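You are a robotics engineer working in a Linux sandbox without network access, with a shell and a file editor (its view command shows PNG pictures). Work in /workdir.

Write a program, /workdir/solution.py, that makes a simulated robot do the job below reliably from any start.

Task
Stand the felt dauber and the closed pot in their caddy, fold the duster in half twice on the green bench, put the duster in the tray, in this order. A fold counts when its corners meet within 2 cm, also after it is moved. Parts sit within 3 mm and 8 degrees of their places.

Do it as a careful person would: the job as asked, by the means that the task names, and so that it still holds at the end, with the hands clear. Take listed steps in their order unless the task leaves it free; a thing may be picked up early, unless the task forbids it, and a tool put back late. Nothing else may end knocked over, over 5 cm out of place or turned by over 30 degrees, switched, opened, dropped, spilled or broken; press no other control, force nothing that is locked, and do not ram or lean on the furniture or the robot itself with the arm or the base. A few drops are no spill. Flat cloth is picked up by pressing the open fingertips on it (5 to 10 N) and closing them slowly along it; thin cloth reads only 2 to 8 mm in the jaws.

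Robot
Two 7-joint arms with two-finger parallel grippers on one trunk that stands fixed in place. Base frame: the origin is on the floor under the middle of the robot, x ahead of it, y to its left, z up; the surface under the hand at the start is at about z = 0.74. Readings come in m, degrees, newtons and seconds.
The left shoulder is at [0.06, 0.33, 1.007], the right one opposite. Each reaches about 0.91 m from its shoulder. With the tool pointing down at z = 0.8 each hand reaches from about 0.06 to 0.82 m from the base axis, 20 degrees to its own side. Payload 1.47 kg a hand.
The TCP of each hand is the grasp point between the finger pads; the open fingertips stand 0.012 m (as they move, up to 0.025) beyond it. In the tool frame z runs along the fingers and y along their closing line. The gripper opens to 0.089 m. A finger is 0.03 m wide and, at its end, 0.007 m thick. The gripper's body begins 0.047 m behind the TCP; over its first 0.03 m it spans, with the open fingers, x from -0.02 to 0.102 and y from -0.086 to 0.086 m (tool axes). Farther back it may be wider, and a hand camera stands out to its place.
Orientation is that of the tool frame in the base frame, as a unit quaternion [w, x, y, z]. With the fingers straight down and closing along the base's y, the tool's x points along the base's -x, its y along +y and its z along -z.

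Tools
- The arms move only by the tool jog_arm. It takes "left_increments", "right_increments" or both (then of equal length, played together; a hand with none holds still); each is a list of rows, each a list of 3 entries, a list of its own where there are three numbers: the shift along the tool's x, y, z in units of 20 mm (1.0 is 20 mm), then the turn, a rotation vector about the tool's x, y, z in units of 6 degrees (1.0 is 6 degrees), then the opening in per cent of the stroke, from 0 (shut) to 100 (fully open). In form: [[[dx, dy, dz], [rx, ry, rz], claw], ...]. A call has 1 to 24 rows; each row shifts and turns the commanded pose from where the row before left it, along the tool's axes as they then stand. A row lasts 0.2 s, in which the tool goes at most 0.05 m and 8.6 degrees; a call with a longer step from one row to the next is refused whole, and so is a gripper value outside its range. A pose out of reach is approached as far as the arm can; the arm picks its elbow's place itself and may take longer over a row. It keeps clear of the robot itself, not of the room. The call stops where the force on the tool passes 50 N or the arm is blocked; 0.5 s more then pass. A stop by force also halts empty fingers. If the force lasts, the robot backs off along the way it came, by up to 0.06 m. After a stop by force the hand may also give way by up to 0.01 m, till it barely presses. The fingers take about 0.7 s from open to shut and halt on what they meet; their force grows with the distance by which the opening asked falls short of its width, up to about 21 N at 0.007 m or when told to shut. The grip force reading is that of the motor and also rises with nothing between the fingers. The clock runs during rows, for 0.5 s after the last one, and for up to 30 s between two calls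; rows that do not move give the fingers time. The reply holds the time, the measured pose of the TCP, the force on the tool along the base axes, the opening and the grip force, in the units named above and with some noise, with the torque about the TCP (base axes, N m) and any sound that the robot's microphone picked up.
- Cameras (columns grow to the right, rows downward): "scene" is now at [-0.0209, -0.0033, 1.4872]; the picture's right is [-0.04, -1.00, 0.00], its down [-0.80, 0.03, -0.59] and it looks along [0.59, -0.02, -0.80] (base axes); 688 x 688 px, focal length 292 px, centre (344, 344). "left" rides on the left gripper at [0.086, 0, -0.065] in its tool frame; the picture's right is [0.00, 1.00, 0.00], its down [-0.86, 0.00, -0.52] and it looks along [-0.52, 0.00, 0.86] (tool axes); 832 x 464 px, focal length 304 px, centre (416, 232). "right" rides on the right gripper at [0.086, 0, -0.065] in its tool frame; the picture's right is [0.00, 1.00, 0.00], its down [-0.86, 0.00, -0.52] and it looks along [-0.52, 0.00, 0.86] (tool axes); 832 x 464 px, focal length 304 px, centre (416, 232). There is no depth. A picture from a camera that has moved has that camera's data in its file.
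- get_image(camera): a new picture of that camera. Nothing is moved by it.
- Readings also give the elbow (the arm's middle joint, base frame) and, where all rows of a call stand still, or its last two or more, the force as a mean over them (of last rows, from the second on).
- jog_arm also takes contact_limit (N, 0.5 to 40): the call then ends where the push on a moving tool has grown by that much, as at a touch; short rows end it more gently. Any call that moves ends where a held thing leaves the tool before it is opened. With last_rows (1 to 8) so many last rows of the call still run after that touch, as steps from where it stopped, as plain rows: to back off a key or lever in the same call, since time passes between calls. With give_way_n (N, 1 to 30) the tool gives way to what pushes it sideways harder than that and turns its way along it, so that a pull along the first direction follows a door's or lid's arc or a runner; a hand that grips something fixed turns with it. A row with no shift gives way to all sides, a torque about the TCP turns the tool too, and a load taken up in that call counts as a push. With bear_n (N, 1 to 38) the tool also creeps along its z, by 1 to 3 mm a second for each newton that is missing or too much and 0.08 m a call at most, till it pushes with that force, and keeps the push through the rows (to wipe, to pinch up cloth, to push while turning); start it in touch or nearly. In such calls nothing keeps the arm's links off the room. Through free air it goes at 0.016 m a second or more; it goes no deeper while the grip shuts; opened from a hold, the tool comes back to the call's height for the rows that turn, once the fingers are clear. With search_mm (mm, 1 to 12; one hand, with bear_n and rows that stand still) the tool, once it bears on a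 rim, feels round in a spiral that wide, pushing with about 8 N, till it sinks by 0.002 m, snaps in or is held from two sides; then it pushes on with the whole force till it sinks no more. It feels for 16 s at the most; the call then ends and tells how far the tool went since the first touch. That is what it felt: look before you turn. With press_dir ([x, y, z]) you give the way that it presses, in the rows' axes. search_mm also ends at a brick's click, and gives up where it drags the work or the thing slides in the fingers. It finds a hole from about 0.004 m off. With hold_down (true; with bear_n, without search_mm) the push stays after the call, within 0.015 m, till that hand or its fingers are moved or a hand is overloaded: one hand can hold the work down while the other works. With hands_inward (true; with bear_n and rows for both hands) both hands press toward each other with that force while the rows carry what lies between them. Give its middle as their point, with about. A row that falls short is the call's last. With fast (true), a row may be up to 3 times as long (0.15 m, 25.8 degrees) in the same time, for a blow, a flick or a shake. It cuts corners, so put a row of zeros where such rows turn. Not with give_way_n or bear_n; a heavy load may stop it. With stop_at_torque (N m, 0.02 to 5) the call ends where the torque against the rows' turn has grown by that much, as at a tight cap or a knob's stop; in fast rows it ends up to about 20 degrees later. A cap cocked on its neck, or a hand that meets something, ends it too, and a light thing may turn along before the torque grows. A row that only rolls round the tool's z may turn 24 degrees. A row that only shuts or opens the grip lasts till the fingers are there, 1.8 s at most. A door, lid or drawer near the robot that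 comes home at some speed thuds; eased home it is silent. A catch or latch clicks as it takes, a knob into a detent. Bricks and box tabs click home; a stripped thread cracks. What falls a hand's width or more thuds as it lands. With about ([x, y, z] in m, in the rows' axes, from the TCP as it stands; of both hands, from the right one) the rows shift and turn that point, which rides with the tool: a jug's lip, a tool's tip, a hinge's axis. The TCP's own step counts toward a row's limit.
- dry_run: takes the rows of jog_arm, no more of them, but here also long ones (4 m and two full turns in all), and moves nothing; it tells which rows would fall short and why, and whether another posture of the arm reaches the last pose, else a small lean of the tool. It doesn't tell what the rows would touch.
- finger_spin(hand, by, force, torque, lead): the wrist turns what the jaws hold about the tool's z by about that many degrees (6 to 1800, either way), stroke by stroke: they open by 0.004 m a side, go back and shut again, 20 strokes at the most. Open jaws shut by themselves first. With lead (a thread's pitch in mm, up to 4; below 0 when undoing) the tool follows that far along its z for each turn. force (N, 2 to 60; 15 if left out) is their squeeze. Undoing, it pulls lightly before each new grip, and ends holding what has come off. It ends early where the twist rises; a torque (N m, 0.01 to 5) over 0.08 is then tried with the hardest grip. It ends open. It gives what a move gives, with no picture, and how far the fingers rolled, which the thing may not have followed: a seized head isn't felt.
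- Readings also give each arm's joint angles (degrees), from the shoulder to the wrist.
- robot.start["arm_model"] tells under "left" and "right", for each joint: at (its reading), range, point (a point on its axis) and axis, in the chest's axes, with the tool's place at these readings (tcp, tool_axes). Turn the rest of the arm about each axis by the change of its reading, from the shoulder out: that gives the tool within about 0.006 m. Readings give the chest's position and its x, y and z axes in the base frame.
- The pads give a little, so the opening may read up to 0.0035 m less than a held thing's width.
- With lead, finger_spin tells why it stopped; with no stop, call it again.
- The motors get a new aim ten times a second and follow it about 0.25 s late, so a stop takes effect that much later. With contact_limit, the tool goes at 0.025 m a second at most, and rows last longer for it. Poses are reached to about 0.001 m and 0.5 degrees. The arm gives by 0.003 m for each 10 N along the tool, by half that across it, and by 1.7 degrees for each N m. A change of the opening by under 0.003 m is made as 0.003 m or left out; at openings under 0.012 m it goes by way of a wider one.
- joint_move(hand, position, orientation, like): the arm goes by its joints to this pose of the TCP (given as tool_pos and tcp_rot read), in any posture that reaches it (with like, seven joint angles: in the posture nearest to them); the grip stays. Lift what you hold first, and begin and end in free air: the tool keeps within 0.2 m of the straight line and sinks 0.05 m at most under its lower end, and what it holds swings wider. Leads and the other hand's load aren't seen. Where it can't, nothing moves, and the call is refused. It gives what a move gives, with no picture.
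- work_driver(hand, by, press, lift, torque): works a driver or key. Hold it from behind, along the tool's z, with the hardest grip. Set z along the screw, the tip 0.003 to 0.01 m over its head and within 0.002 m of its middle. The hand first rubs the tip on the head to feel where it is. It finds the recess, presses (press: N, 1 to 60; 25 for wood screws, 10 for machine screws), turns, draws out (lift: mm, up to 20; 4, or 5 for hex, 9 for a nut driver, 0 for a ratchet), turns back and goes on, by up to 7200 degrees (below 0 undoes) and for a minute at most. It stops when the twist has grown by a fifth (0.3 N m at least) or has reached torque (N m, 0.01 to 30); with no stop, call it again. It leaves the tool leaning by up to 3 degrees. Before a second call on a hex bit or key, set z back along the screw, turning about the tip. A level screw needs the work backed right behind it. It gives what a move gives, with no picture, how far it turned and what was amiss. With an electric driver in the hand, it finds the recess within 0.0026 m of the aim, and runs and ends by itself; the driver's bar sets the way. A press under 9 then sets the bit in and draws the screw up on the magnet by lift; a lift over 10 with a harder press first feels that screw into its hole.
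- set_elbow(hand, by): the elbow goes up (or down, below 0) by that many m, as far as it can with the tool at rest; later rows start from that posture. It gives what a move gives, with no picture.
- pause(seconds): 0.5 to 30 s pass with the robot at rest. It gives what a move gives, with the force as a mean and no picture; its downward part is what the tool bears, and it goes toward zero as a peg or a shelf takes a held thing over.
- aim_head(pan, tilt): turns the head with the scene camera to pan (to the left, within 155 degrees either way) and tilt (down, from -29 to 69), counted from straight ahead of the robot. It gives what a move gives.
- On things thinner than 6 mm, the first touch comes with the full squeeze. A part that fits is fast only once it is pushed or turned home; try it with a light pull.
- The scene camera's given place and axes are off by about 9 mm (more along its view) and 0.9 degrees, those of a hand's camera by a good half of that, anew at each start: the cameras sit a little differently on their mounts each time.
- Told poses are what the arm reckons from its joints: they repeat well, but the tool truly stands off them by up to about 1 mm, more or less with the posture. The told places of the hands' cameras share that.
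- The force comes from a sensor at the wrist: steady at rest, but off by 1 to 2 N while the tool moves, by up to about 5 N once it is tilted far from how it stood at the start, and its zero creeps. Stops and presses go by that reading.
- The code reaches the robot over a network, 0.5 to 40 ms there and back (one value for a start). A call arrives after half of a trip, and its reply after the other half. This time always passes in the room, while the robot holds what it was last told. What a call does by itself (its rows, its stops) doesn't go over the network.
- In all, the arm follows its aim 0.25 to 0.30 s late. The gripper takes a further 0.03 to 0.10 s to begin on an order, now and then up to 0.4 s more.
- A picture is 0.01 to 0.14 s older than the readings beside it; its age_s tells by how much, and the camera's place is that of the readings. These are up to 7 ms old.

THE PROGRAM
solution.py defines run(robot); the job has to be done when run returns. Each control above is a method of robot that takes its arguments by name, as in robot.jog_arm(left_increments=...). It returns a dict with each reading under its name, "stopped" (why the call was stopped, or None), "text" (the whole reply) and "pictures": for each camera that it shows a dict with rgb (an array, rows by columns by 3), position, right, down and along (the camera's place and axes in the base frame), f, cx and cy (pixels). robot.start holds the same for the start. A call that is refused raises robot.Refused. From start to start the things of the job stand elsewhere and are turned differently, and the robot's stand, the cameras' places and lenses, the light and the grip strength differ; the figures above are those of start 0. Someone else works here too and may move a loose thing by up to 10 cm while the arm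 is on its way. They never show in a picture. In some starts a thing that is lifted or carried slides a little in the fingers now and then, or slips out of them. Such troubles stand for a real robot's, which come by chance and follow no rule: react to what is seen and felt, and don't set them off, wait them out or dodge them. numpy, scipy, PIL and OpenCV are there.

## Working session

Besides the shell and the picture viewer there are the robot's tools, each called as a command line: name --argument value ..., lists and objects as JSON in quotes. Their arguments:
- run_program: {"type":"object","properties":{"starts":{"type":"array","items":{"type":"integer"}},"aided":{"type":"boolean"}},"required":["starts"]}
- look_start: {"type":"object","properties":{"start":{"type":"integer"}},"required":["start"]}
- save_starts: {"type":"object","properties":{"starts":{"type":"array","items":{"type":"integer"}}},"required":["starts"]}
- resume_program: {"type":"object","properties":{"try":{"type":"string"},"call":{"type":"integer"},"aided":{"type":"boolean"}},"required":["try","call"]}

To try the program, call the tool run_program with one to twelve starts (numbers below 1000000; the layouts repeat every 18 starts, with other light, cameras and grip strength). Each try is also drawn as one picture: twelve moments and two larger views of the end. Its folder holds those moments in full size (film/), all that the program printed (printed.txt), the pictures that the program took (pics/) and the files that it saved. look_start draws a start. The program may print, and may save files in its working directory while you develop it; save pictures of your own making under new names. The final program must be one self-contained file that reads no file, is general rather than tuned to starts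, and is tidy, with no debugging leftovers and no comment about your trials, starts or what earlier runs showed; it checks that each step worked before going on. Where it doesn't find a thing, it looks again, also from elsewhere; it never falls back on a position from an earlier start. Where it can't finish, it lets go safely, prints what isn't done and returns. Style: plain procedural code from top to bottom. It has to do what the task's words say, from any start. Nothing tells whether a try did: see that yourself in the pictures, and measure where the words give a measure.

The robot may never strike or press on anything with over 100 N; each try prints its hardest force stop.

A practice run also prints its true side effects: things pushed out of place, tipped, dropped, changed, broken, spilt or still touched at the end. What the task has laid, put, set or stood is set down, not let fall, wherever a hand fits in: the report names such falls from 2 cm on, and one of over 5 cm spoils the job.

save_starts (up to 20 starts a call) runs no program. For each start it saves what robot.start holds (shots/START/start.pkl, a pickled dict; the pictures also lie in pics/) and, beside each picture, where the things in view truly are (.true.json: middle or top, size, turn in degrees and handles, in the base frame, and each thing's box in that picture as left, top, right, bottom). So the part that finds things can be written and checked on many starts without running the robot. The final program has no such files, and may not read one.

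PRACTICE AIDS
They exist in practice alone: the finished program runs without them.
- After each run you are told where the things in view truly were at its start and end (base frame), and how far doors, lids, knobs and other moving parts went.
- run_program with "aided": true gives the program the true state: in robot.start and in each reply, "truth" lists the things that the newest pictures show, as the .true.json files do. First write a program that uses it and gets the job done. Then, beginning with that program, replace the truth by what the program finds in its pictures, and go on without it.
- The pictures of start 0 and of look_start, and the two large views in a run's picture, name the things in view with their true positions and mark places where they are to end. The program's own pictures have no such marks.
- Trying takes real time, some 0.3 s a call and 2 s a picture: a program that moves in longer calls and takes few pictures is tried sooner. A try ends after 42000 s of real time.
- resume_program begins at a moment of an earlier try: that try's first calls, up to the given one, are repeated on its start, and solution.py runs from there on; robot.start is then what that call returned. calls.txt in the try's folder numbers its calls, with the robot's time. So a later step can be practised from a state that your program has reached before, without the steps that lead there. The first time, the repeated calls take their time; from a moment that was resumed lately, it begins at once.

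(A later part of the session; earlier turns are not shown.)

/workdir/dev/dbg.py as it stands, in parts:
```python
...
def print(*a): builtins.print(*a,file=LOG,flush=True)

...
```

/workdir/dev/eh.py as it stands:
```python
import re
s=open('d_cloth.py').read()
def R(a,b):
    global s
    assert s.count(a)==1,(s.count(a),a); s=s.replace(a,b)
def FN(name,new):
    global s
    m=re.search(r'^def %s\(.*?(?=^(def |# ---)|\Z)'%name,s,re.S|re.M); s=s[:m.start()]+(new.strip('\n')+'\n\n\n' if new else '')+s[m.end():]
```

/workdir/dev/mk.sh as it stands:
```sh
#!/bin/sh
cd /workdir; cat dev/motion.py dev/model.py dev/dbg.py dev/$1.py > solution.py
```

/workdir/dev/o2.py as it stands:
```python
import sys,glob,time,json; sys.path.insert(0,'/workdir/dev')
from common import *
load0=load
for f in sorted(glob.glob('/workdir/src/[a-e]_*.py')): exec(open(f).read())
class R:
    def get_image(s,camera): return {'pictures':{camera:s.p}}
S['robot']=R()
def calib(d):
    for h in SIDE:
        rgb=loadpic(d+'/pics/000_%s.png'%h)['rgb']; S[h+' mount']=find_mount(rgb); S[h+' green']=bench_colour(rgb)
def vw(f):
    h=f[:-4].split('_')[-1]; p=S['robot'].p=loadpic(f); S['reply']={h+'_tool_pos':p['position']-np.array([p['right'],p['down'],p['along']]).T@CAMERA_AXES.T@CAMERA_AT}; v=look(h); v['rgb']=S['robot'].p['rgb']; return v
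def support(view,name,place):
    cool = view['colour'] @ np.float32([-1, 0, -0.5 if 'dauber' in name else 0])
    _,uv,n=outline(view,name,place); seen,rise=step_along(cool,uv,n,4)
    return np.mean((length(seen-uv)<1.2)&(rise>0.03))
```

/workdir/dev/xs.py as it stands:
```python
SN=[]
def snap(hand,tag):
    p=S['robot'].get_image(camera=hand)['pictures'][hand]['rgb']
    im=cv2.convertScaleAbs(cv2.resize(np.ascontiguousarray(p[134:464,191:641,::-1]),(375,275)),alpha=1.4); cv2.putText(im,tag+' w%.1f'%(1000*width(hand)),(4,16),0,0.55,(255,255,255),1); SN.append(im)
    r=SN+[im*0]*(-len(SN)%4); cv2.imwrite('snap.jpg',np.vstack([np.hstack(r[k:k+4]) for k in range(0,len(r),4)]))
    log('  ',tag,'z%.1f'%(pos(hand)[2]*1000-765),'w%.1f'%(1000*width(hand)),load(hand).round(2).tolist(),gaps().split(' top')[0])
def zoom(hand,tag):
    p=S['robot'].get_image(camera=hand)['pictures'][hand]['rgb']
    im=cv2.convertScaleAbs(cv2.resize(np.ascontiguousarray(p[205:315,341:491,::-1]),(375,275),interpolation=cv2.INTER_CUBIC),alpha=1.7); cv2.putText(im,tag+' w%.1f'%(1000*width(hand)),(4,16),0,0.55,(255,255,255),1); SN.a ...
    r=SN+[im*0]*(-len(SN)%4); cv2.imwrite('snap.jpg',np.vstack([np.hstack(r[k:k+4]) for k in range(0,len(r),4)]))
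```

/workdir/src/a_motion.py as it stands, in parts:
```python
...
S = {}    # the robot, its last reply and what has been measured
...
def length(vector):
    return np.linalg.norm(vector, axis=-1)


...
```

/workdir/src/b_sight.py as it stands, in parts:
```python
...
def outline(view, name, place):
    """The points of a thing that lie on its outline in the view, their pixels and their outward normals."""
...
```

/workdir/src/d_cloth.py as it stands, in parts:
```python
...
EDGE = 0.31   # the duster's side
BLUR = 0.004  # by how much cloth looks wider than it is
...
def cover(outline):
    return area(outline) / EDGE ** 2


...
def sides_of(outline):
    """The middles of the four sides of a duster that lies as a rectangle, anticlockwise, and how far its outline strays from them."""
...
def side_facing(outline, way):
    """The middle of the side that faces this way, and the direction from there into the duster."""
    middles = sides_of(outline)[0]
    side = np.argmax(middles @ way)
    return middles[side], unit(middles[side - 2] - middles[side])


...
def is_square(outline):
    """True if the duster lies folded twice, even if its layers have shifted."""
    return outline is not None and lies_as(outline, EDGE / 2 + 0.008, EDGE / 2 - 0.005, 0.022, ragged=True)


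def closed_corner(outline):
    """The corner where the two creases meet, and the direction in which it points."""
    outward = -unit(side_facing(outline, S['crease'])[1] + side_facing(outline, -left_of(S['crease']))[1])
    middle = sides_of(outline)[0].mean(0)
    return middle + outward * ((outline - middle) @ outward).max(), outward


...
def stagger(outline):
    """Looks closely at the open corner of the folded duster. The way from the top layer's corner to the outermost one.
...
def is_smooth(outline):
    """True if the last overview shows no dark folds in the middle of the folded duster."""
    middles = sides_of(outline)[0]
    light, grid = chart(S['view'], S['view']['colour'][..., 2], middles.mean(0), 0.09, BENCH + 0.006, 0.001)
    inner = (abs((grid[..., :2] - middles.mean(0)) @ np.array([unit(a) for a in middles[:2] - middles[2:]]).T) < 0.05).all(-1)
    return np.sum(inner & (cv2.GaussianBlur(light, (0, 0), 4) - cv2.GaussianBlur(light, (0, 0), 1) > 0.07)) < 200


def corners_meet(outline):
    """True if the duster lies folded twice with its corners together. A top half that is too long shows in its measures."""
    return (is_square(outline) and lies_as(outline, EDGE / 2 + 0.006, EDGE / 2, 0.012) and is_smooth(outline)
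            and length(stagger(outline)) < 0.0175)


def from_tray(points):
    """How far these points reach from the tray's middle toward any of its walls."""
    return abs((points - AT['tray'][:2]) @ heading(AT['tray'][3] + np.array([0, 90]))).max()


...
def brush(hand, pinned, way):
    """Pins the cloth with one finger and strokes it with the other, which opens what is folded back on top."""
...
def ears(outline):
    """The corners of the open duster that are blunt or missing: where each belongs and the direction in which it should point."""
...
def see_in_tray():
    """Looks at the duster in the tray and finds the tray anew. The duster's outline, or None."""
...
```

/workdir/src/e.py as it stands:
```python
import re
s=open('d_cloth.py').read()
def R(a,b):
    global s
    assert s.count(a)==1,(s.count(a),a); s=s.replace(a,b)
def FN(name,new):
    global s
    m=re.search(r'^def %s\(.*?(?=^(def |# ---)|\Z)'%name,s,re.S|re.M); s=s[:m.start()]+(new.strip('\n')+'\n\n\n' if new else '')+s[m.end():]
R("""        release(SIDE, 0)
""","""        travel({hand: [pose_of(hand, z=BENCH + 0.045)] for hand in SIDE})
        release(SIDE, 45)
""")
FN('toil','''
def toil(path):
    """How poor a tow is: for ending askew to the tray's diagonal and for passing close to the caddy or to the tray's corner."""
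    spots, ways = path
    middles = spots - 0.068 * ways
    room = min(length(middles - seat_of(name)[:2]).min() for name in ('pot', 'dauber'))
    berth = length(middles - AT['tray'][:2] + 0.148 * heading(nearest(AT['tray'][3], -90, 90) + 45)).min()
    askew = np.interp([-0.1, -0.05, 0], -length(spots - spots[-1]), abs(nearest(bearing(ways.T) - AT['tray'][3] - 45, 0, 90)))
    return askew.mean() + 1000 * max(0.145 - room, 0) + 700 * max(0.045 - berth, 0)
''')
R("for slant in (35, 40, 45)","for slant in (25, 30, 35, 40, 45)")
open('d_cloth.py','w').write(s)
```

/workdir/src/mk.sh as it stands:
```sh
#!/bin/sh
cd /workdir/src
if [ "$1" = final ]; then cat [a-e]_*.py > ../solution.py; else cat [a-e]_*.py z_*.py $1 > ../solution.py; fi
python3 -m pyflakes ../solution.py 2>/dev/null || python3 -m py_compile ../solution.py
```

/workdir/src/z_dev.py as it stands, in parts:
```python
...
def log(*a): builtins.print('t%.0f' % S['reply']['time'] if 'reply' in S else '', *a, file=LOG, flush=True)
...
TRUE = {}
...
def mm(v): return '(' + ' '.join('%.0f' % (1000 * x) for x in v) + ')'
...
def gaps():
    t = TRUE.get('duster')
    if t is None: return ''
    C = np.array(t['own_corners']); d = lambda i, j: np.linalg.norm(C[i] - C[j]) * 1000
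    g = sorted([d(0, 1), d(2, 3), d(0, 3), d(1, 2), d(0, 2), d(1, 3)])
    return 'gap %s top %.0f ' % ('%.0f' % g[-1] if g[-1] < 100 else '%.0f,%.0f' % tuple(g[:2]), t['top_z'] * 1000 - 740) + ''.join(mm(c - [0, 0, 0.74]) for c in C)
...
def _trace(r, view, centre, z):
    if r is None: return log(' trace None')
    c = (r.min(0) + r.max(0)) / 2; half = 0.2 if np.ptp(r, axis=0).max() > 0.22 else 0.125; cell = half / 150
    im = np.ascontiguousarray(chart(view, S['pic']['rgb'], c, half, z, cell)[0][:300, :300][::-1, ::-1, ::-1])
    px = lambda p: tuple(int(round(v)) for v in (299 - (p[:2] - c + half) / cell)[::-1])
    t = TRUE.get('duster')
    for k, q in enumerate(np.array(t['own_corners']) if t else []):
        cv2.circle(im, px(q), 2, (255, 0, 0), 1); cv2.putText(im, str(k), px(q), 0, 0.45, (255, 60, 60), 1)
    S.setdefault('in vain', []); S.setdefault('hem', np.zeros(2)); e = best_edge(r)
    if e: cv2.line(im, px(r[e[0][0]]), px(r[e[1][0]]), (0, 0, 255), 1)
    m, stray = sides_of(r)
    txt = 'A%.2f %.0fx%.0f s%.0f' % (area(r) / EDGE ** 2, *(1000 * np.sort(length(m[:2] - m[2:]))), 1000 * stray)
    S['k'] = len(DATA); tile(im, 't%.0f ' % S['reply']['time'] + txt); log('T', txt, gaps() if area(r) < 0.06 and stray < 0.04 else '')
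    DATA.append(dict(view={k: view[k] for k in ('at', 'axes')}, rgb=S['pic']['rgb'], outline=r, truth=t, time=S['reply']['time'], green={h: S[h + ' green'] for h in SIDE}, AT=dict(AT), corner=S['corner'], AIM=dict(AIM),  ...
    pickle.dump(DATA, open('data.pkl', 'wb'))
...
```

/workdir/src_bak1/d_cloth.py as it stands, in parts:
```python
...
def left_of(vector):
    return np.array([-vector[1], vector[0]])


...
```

```bash
cd /workdir/dev; cat resume.py rs.sh; for s in 307 308 316; do ls ../runs/183_start$s/pics | grep png | sort -n | tail -3 | tr '\n' ' '; tail -n 1 ../runs/183_start$s/calls.txt | cut -c1-80; done; ls ../runs/183_start307; ls ../runs | tail -40 | tr '\n' ' '
```

```text
# resume.py RUN K EXPERIMENT : builds a solution.py that goes on from the K-th look at the duster
from o2 import *
import pickle,re,os,base64
run_,k,exp=sys.argv[1],int(sys.argv[2]),sys.argv[3]
d='/workdir/runs/'+run_; D=pickle.load(open(d+'/data.pkl','rb'))[k]
if 'S' in D: st=D['S']; aim=D['AIM']
else:
    calib(d); s0,_=load0(int(run_.split('start')[1])%18); AT.update(D['AT']); S['corner']=D['corner']; mark_out()
    st={k:v for k,v in S.items() if k!='robot'}; st.update(model=s0['arm_model'],chest=np.array(s0['chest position']),trailing=np.zeros(2))
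    aim={'left':np.r_[S['patch']+[0,0.09],1.12,270,0,0,100],'right':np.array([0.42,-0.56,1.06,-150,0,0,100])}
st['in vain']=[]
def plain(v): return {k:plain(x) for k,x in v.items()} if isinstance(v,dict) else ('np',v.tolist()) if isinstance(v,np.ndarray) else v
code='''
array=np.array
def _un(v): return {k:_un(x) for k,x in v.items()} if isinstance(v,dict) else np.array(v[1]) if isinstance(v,tuple) and v[0]=='np' else v
def _run(robot):
    S.update(_un(%r)); AT.update(_un(%r)); AIM.update(_un(%r)); S['robot']=robot; S['reply']=robot.pause(seconds=0.5)
    experiment()
'''%(plain(st),plain(D['AT']),plain(aim))
open('/workdir/solution.py','w').write(''.join(open(f).read() for f in sorted(glob.glob('/workdir/src/[a-ez]_*.py')))+code+open('/workdir/dev/'+exp).read())
compile(open('/workdir/solution.py').read(),'s','exec')
print([l[:60] for l in open(d+'/calls.txt') if 'get_image' in l and abs(float(re.findall(r'[\d.]+',l)[1])-D['time'])<1.5])
#!/bin/sh
# rs.sh RUN K experiment 'assignments'
cd /workdir/dev; (echo "$4"; cat xs.py $3) > xx.py; python3 resume.py $1 $2 xx.py
1667_left.png 1691_right.png 1695_right.png 1619 3161.3 s jog_arm
791_right.png 794_right.png 796_right.png 736 1382.7 s jog_arm
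883_right.png 886_right.png 888_right.png 824 1658.0 s jog_arm
calls.txt
film
film.png
pics
printed.txt
solution.py
181_start282 181_start283 181_start286 181_start289 182_start290 182_start291 182_start292 182_start293 182_start294 182_start295 182_start296 182_start298 182_start299 182_start300 182_start302 182_start305 183_start306 183_start307 183_start308 183_start309 183_start310 183_start311 183_start312 183_start313 183_start314 183_start315 183_start316 183_start317 184_start318 184_start319 184_start320 184_start321 184_start322 184_start323 184_start324 184_start325 184_start326 184_start327 184_start330 184_start331 
```

```bash
cd /workdir/runs; for d in 183_* 184_*; do echo -n "${d#*start}:$(tail -n 1 $d/calls.txt | awk '{print int($2)}') "; done; cd ../dev; python3 uv.py 183 150 307:0:24 308:0:24 312:0:24 316:0:24 313:0:12
```

```text
306:998 307:3161 308:1382 309:1088 310:611 311:462 312:518 313:3321 314:441 315:517 316:1658 317:1294 318:853 319:3664 320:3406 321:3328 322:3065 323:1861 324:555 325:441 326:532 327:103 330:3026 331:3091 
```

View /workdir/dev/v.jpg

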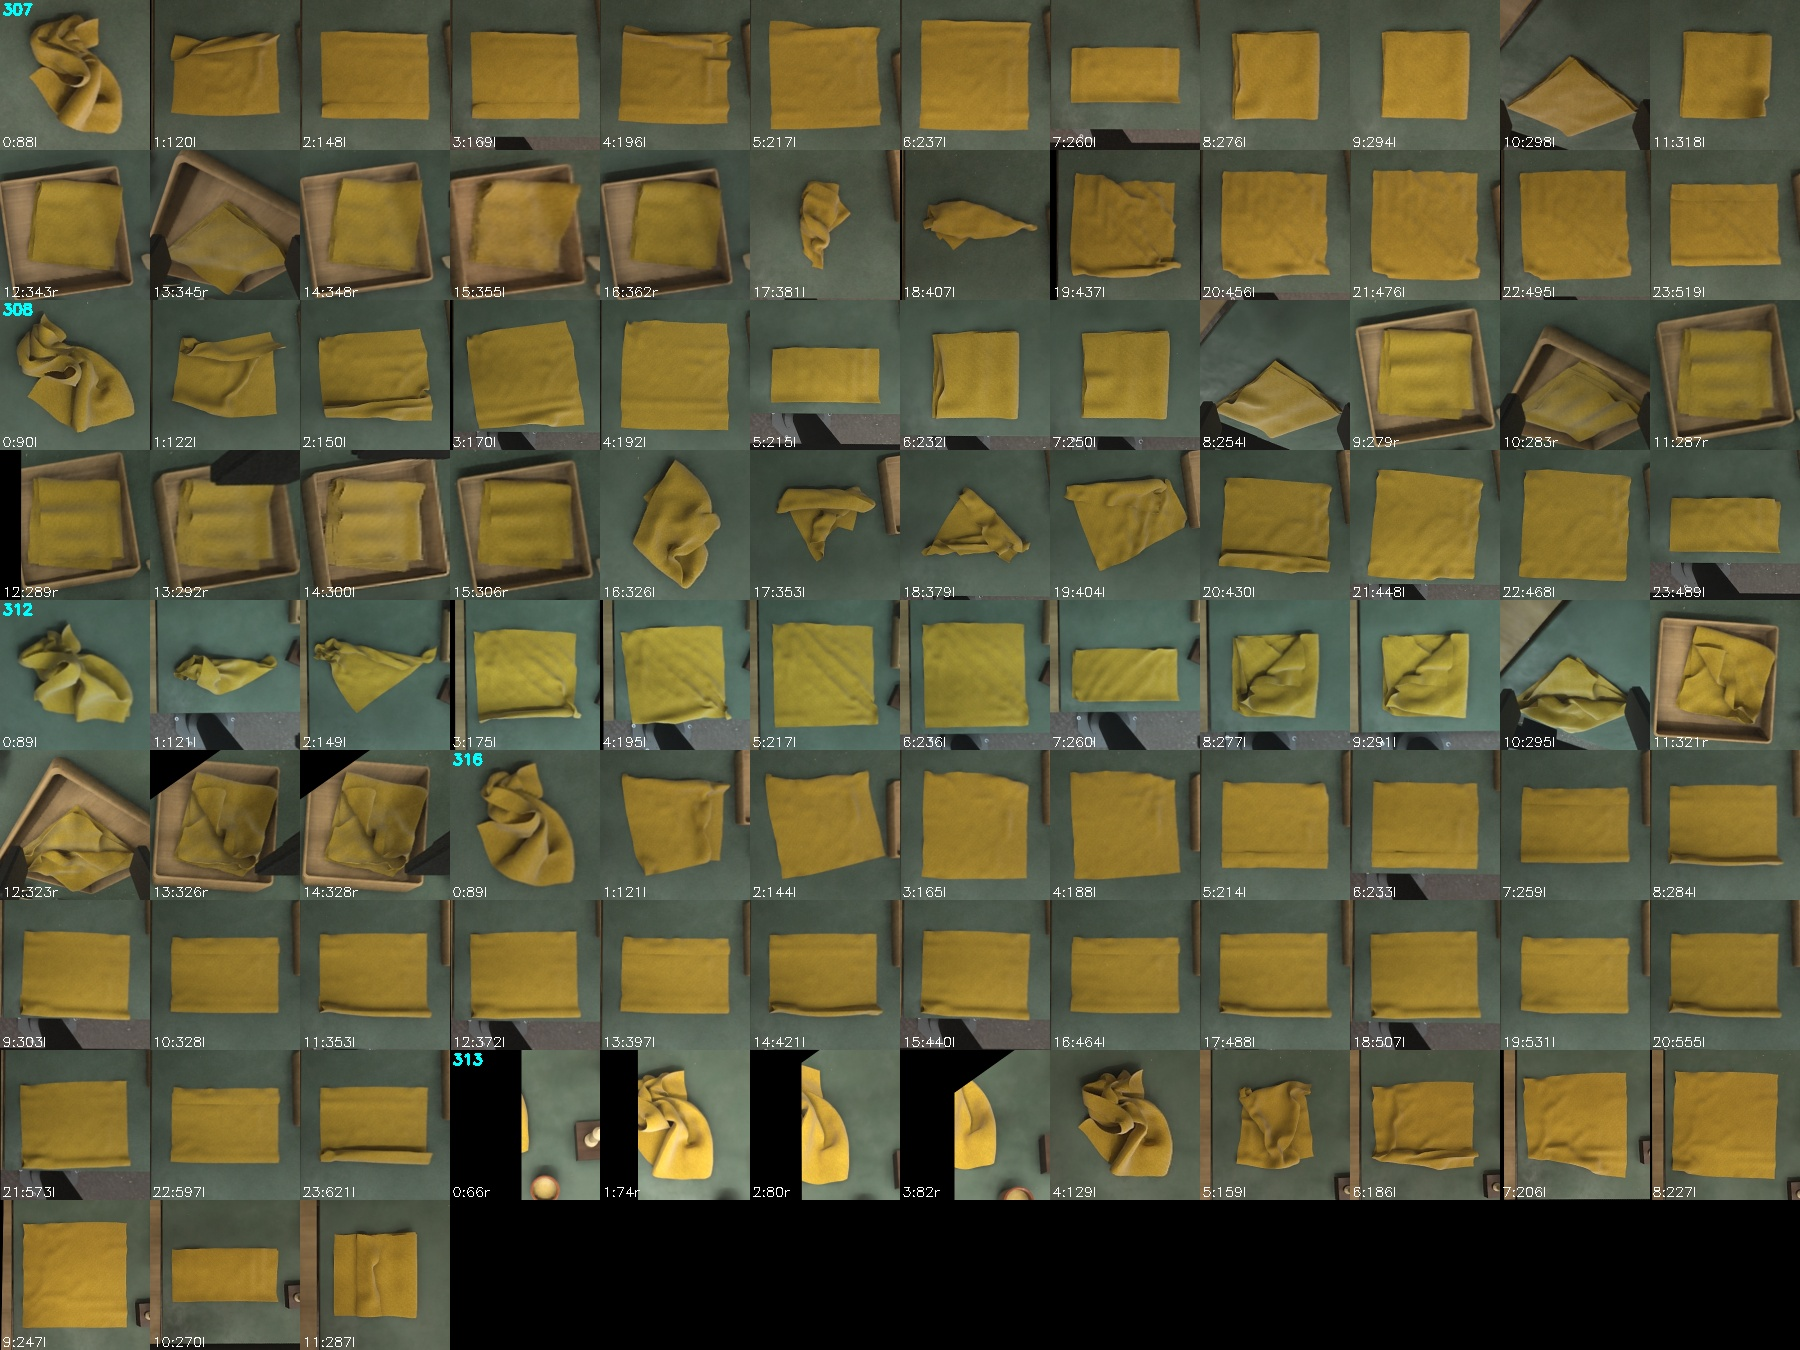

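```bash
cd /workdir/runs; python3 - <<'E'
import glob,re
out=[]
for f in sorted(glob.glob('1[678]?_*/log.txt')):
    L=open(f).read().split('\n')
    for i,l in enumerate(L):
        if 'EDGE42' in l or 'EDGE40' in l:
            g=next((m.group(1) for x in L[i+1:i+8] for m in [re.search(r' T (A.*?)( top|$)',x)] if m),'')
            m=re.search(r'gap (\S+)',g); st=[x for x in L[i+1:i+4] if 'STOP' in x]
            out.append((float(l.split('>')[-1]),l.split()[-1],f[:3]+'_'+f.split('start')[-1][:3],m.group(1) if m else g.strip(),'STOP' if st else ''))
print(' | '.join(' '.join(o[1:]).strip() for o in sorted(out) if int(o[2][:3])>=172))
E
grep -n -B1 -A14 "^25[0-9] .*get_image" 183_start313/calls.txt | tail -18 | cut -c1-60 | tr '\n' ';'
```

```text
3.2>3.2 182_293 44 | 8.1>3.9 182_300 19 | 8.0>4.3 181_279 18 | 8.5>4.4 181_280 30 | 8.0>4.6 182_295 11 | 5.9>5.9 182_298 28 | 6.0>6.0 182_296 8 | 8.8>6.0 182_292 42 | 8.5>6.4 181_276 34 | 6.5>6.5 181_278 10 | 6.5>6.5 181_289 22 | 6.7>6.7 182_305 9 | 7.2>7.2 182_299 12 | 7.3>7.3 181_277 23 | 7.6>7.6 181_286 9 | 8.4>7.6 182_292 A0.33 159x211 s81 | 7.7>7.7 181_283 14 | 7.7>7.7 182_291 13 | 8.5>7.9 181_282 12 | 12.4>12.4 182_293 A0.35 158x202 s120 | 12.9>12.9 182_298 A0.35 161x196 s117
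```

```bash
cd /workdir/src; cat ../dev/eh.py - > e.py <<'E'
FN('lies_as','''
def lies_as(outline, measures, slack, stray=1):
    """True if the outline is a rectangle of these measures (short, long) within the slack, with sides that stray no farther."""
    middles, strays = sides_of(outline)
    return strays < stray and (abs(np.sort(length(middles[:2] - middles[2:])) - BLUR - measures) < slack).all()
''')
FN('is_strip','''
def is_strip(outline):
    """True if the duster lies folded once, with its edges together."""
    leeway = min(S['leeway'], 0.008)
    return outline is not None and lies_as(outline, (EDGE / 2, EDGE), (0.009 + leeway / 2, 0.015 + leeway), 0.018 + leeway)
''')
R("lies_as(outline, EDGE / 2 + 0.008, EDGE / 2 - 0.005, 0.022, ragged=True)","lies_as(outline, (EDGE / 2 - 0.005, EDGE / 2 + 0.008), 0.022)")
FN('corners_meet','''
def corner_gap(outline):
    """How far apart the corners of the duster are, if it lies folded twice. A top half that is too long shows in its measures."""
    if is_square(outline) and lies_as(outline, (EDGE / 2, EDGE / 2 + 0.006), 0.012, 0.024) and is_smooth(outline):
        return length(stagger(outline))
    return EDGE
''')
R("if short.min() > 0.017 or np.ptp(outline[short < short.min() + 0.006] @ left_of(way)) > 0.028:",
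  "if short.min() > 0.017 + S['leeway'] / 2 or np.ptp(outline[short < short.min() + 0.006] @ left_of(way)) > 0.028 + S['leeway']:")
FN('is_flat','''
def is_flat(outline):
    leeway = S['leeway']
    return cover(outline) > 0.975 - 3 * leeway and lies_as(outline, EDGE, 0.011 + leeway, 0.022 + leeway) and not ears(outline)
''')
R("""            stuck += 1
            if stuck > 3""","""            stuck += 1
            S['leeway'] += 0.003 * (not is_flat(outline))
            if stuck > 3""")
R("""and is brushed out there.
""","""and is brushed out there.
    With each round that leaves a small flaw there is more leeway.
""")
R("""    outline = see_duster(S['patch'])
    while (outline := lay_flat""","""    outline, S['leeway'] = see_duster(S['patch']), 0
    while (outline := lay_flat""")
R("for smooth in (pat, iron):","for smooth, limit in ((pat, 0.013), (iron, MEET)):")
R("if corners_meet(outline):","if corner_gap(outline) < limit:")
R("return corners_meet(outline) and","return corner_gap(outline) < MEET and")
R("ROUND = 600 ","MEET = 0.019  # how near the corners have to be seen to each other\nROUND = 600 ")
open('d_cloth.py','w').write(s)
E
python3 e.py; sed -i "s/S.setdefault('in vain', \[\]);/S.setdefault('in vain', []); S.setdefault('leeway', 0);/" z_dev.py
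cat > ../dev/b8.py <<'E'
class Over(Exception): pass
_lf = lay_flat
def lay_flat(o):
    if S.get('lifted') or S['reply']['time'] > 520: raise Over
    return _lf(o)
_sd = see_duster
def see_duster(*a):
    if S['reply']['time'] > 600 and not S.get('folded'): raise Over
    return _sd(*a)
_fs = fold_strip
def fold_strip(o, d):
    S['folded'] = 1; S['n'] = 0; log('STRIP', gaps().split(' top')[0])
    return _fs(o, d)
_pat = pat
def pat(o):
    log('BEFORE', rel()); return _pat(o)
def rel():
    C = np.array(TRUE['duster']['own_corners']); C = C[np.argsort(C[:, 2])] if 'order' not in S else C[S['order']]
    return gaps().split(' top')[0] + ' ' + ''.join(mm([(c - C[0])[:2] @ left_of(S['crease']), (c - C[0])[:2] @ -S['crease'], (c - C[0])[2]]) for c in C[1:])
_cm = corner_gap
def corner_gap(o):
    S['n'] += 1; log('CHECK', rel()); g = _cm(o)
    if g > MEET and S['n'] == 2 and is_square(o) and from_tray(o) > 0.15: log('FORCED'); return 0
    return g
def within(p, way):
    while from_tray(p + 0.085 * way) > 0.078 and from_tray(p) < 0.08: p = p - 0.003 * way
    return p
def op_side(o):
    edge, inward = side_facing(o, -S['crease'])
    for aside, back in ((0.035, 0.135), (0.045, 0.092)):
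        brush('right', within(edge + aside * left_of(inward) + back * inward, -inward), -inward); log(' OP side', rel())
def op_diag(o):
    closed, inward = closed_corner(o); corner = 2 * sides_of(o)[0].mean(0) - closed
    for back in (0.16, 0.105):
        brush('right', within(corner + back * inward, -inward), -inward); log(' OP diag', rel())
_li = lay_in_tray
def lay_in_tray(o):
    S['lifted'] = 1; S['order'] = np.argsort(np.array(TRUE['duster']['own_corners'])[:, 2]); S['n'] = 5
    _li(o); o = DATA[-1]['outline']
    for op in (op_diag, op_side):
        if not is_square(o): break
        op(o); o = see_in_tray(); corner_gap(o)
    raise Over
_dj = do_job
def do_job():
    try: return _dj()
    except Over: return 'time'
E
sh mk.sh ../dev/b8.py; grep -n "lies_as" d_cloth.py; cat ../dev/sm.sh
```

```text
128:def lies_as(outline, measures, slack, stray=1):
137:    return outline is not None and lies_as(outline, (EDGE / 2, EDGE), (0.009 + leeway / 2, 0.015 + leeway), 0.018 + leeway)
142:    return outline is not None and lies_as(outline, (EDGE / 2 - 0.005, EDGE / 2 + 0.008), 0.022)
199:    if is_square(outline) and lies_as(outline, (EDGE / 2, EDGE / 2 + 0.006), 0.012, 0.024) and is_smooth(outline):
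441:    return cover(outline) > 0.975 - 3 * leeway and lies_as(outline, EDGE, 0.011 + leeway, 0.022 + leeway) and not ears(outline)
cd /workdir/runs; for d in $1_*; do echo -n "== ${d#*start} "; grep -E "STAG|^t[0-9]* [A-Z_]{4,}|Error|REFUSED" $d/log.txt | grep -v STOW | sed -E 's/^t([0-9]+) FOLD_SHEET/|\1 F1/; s/^t([0-9]+) DO_JOB/END\1/; s/^t[0-9]+ +//; s/SPREAD +OVER/O/; s/SPREAD/S/; s/FOLD_STRIP */F2/; s/SHAKE_OUT/SH/; s/ gap /g/; s/STAG /E/; s/LIFT_IN False//;s/LIFT_IN True/IN/; s/LAY_IN_TRAY/LAY/; s/HELD /h/; s/UNDO /u/' | tr '\n' ' ' | tr -s ' '; grep -E "^t[0-9]+ T " $d/log.txt | tail -1 | grep -oE "gap [0-9,]+" | tr '\n' ' '; echo; done
```

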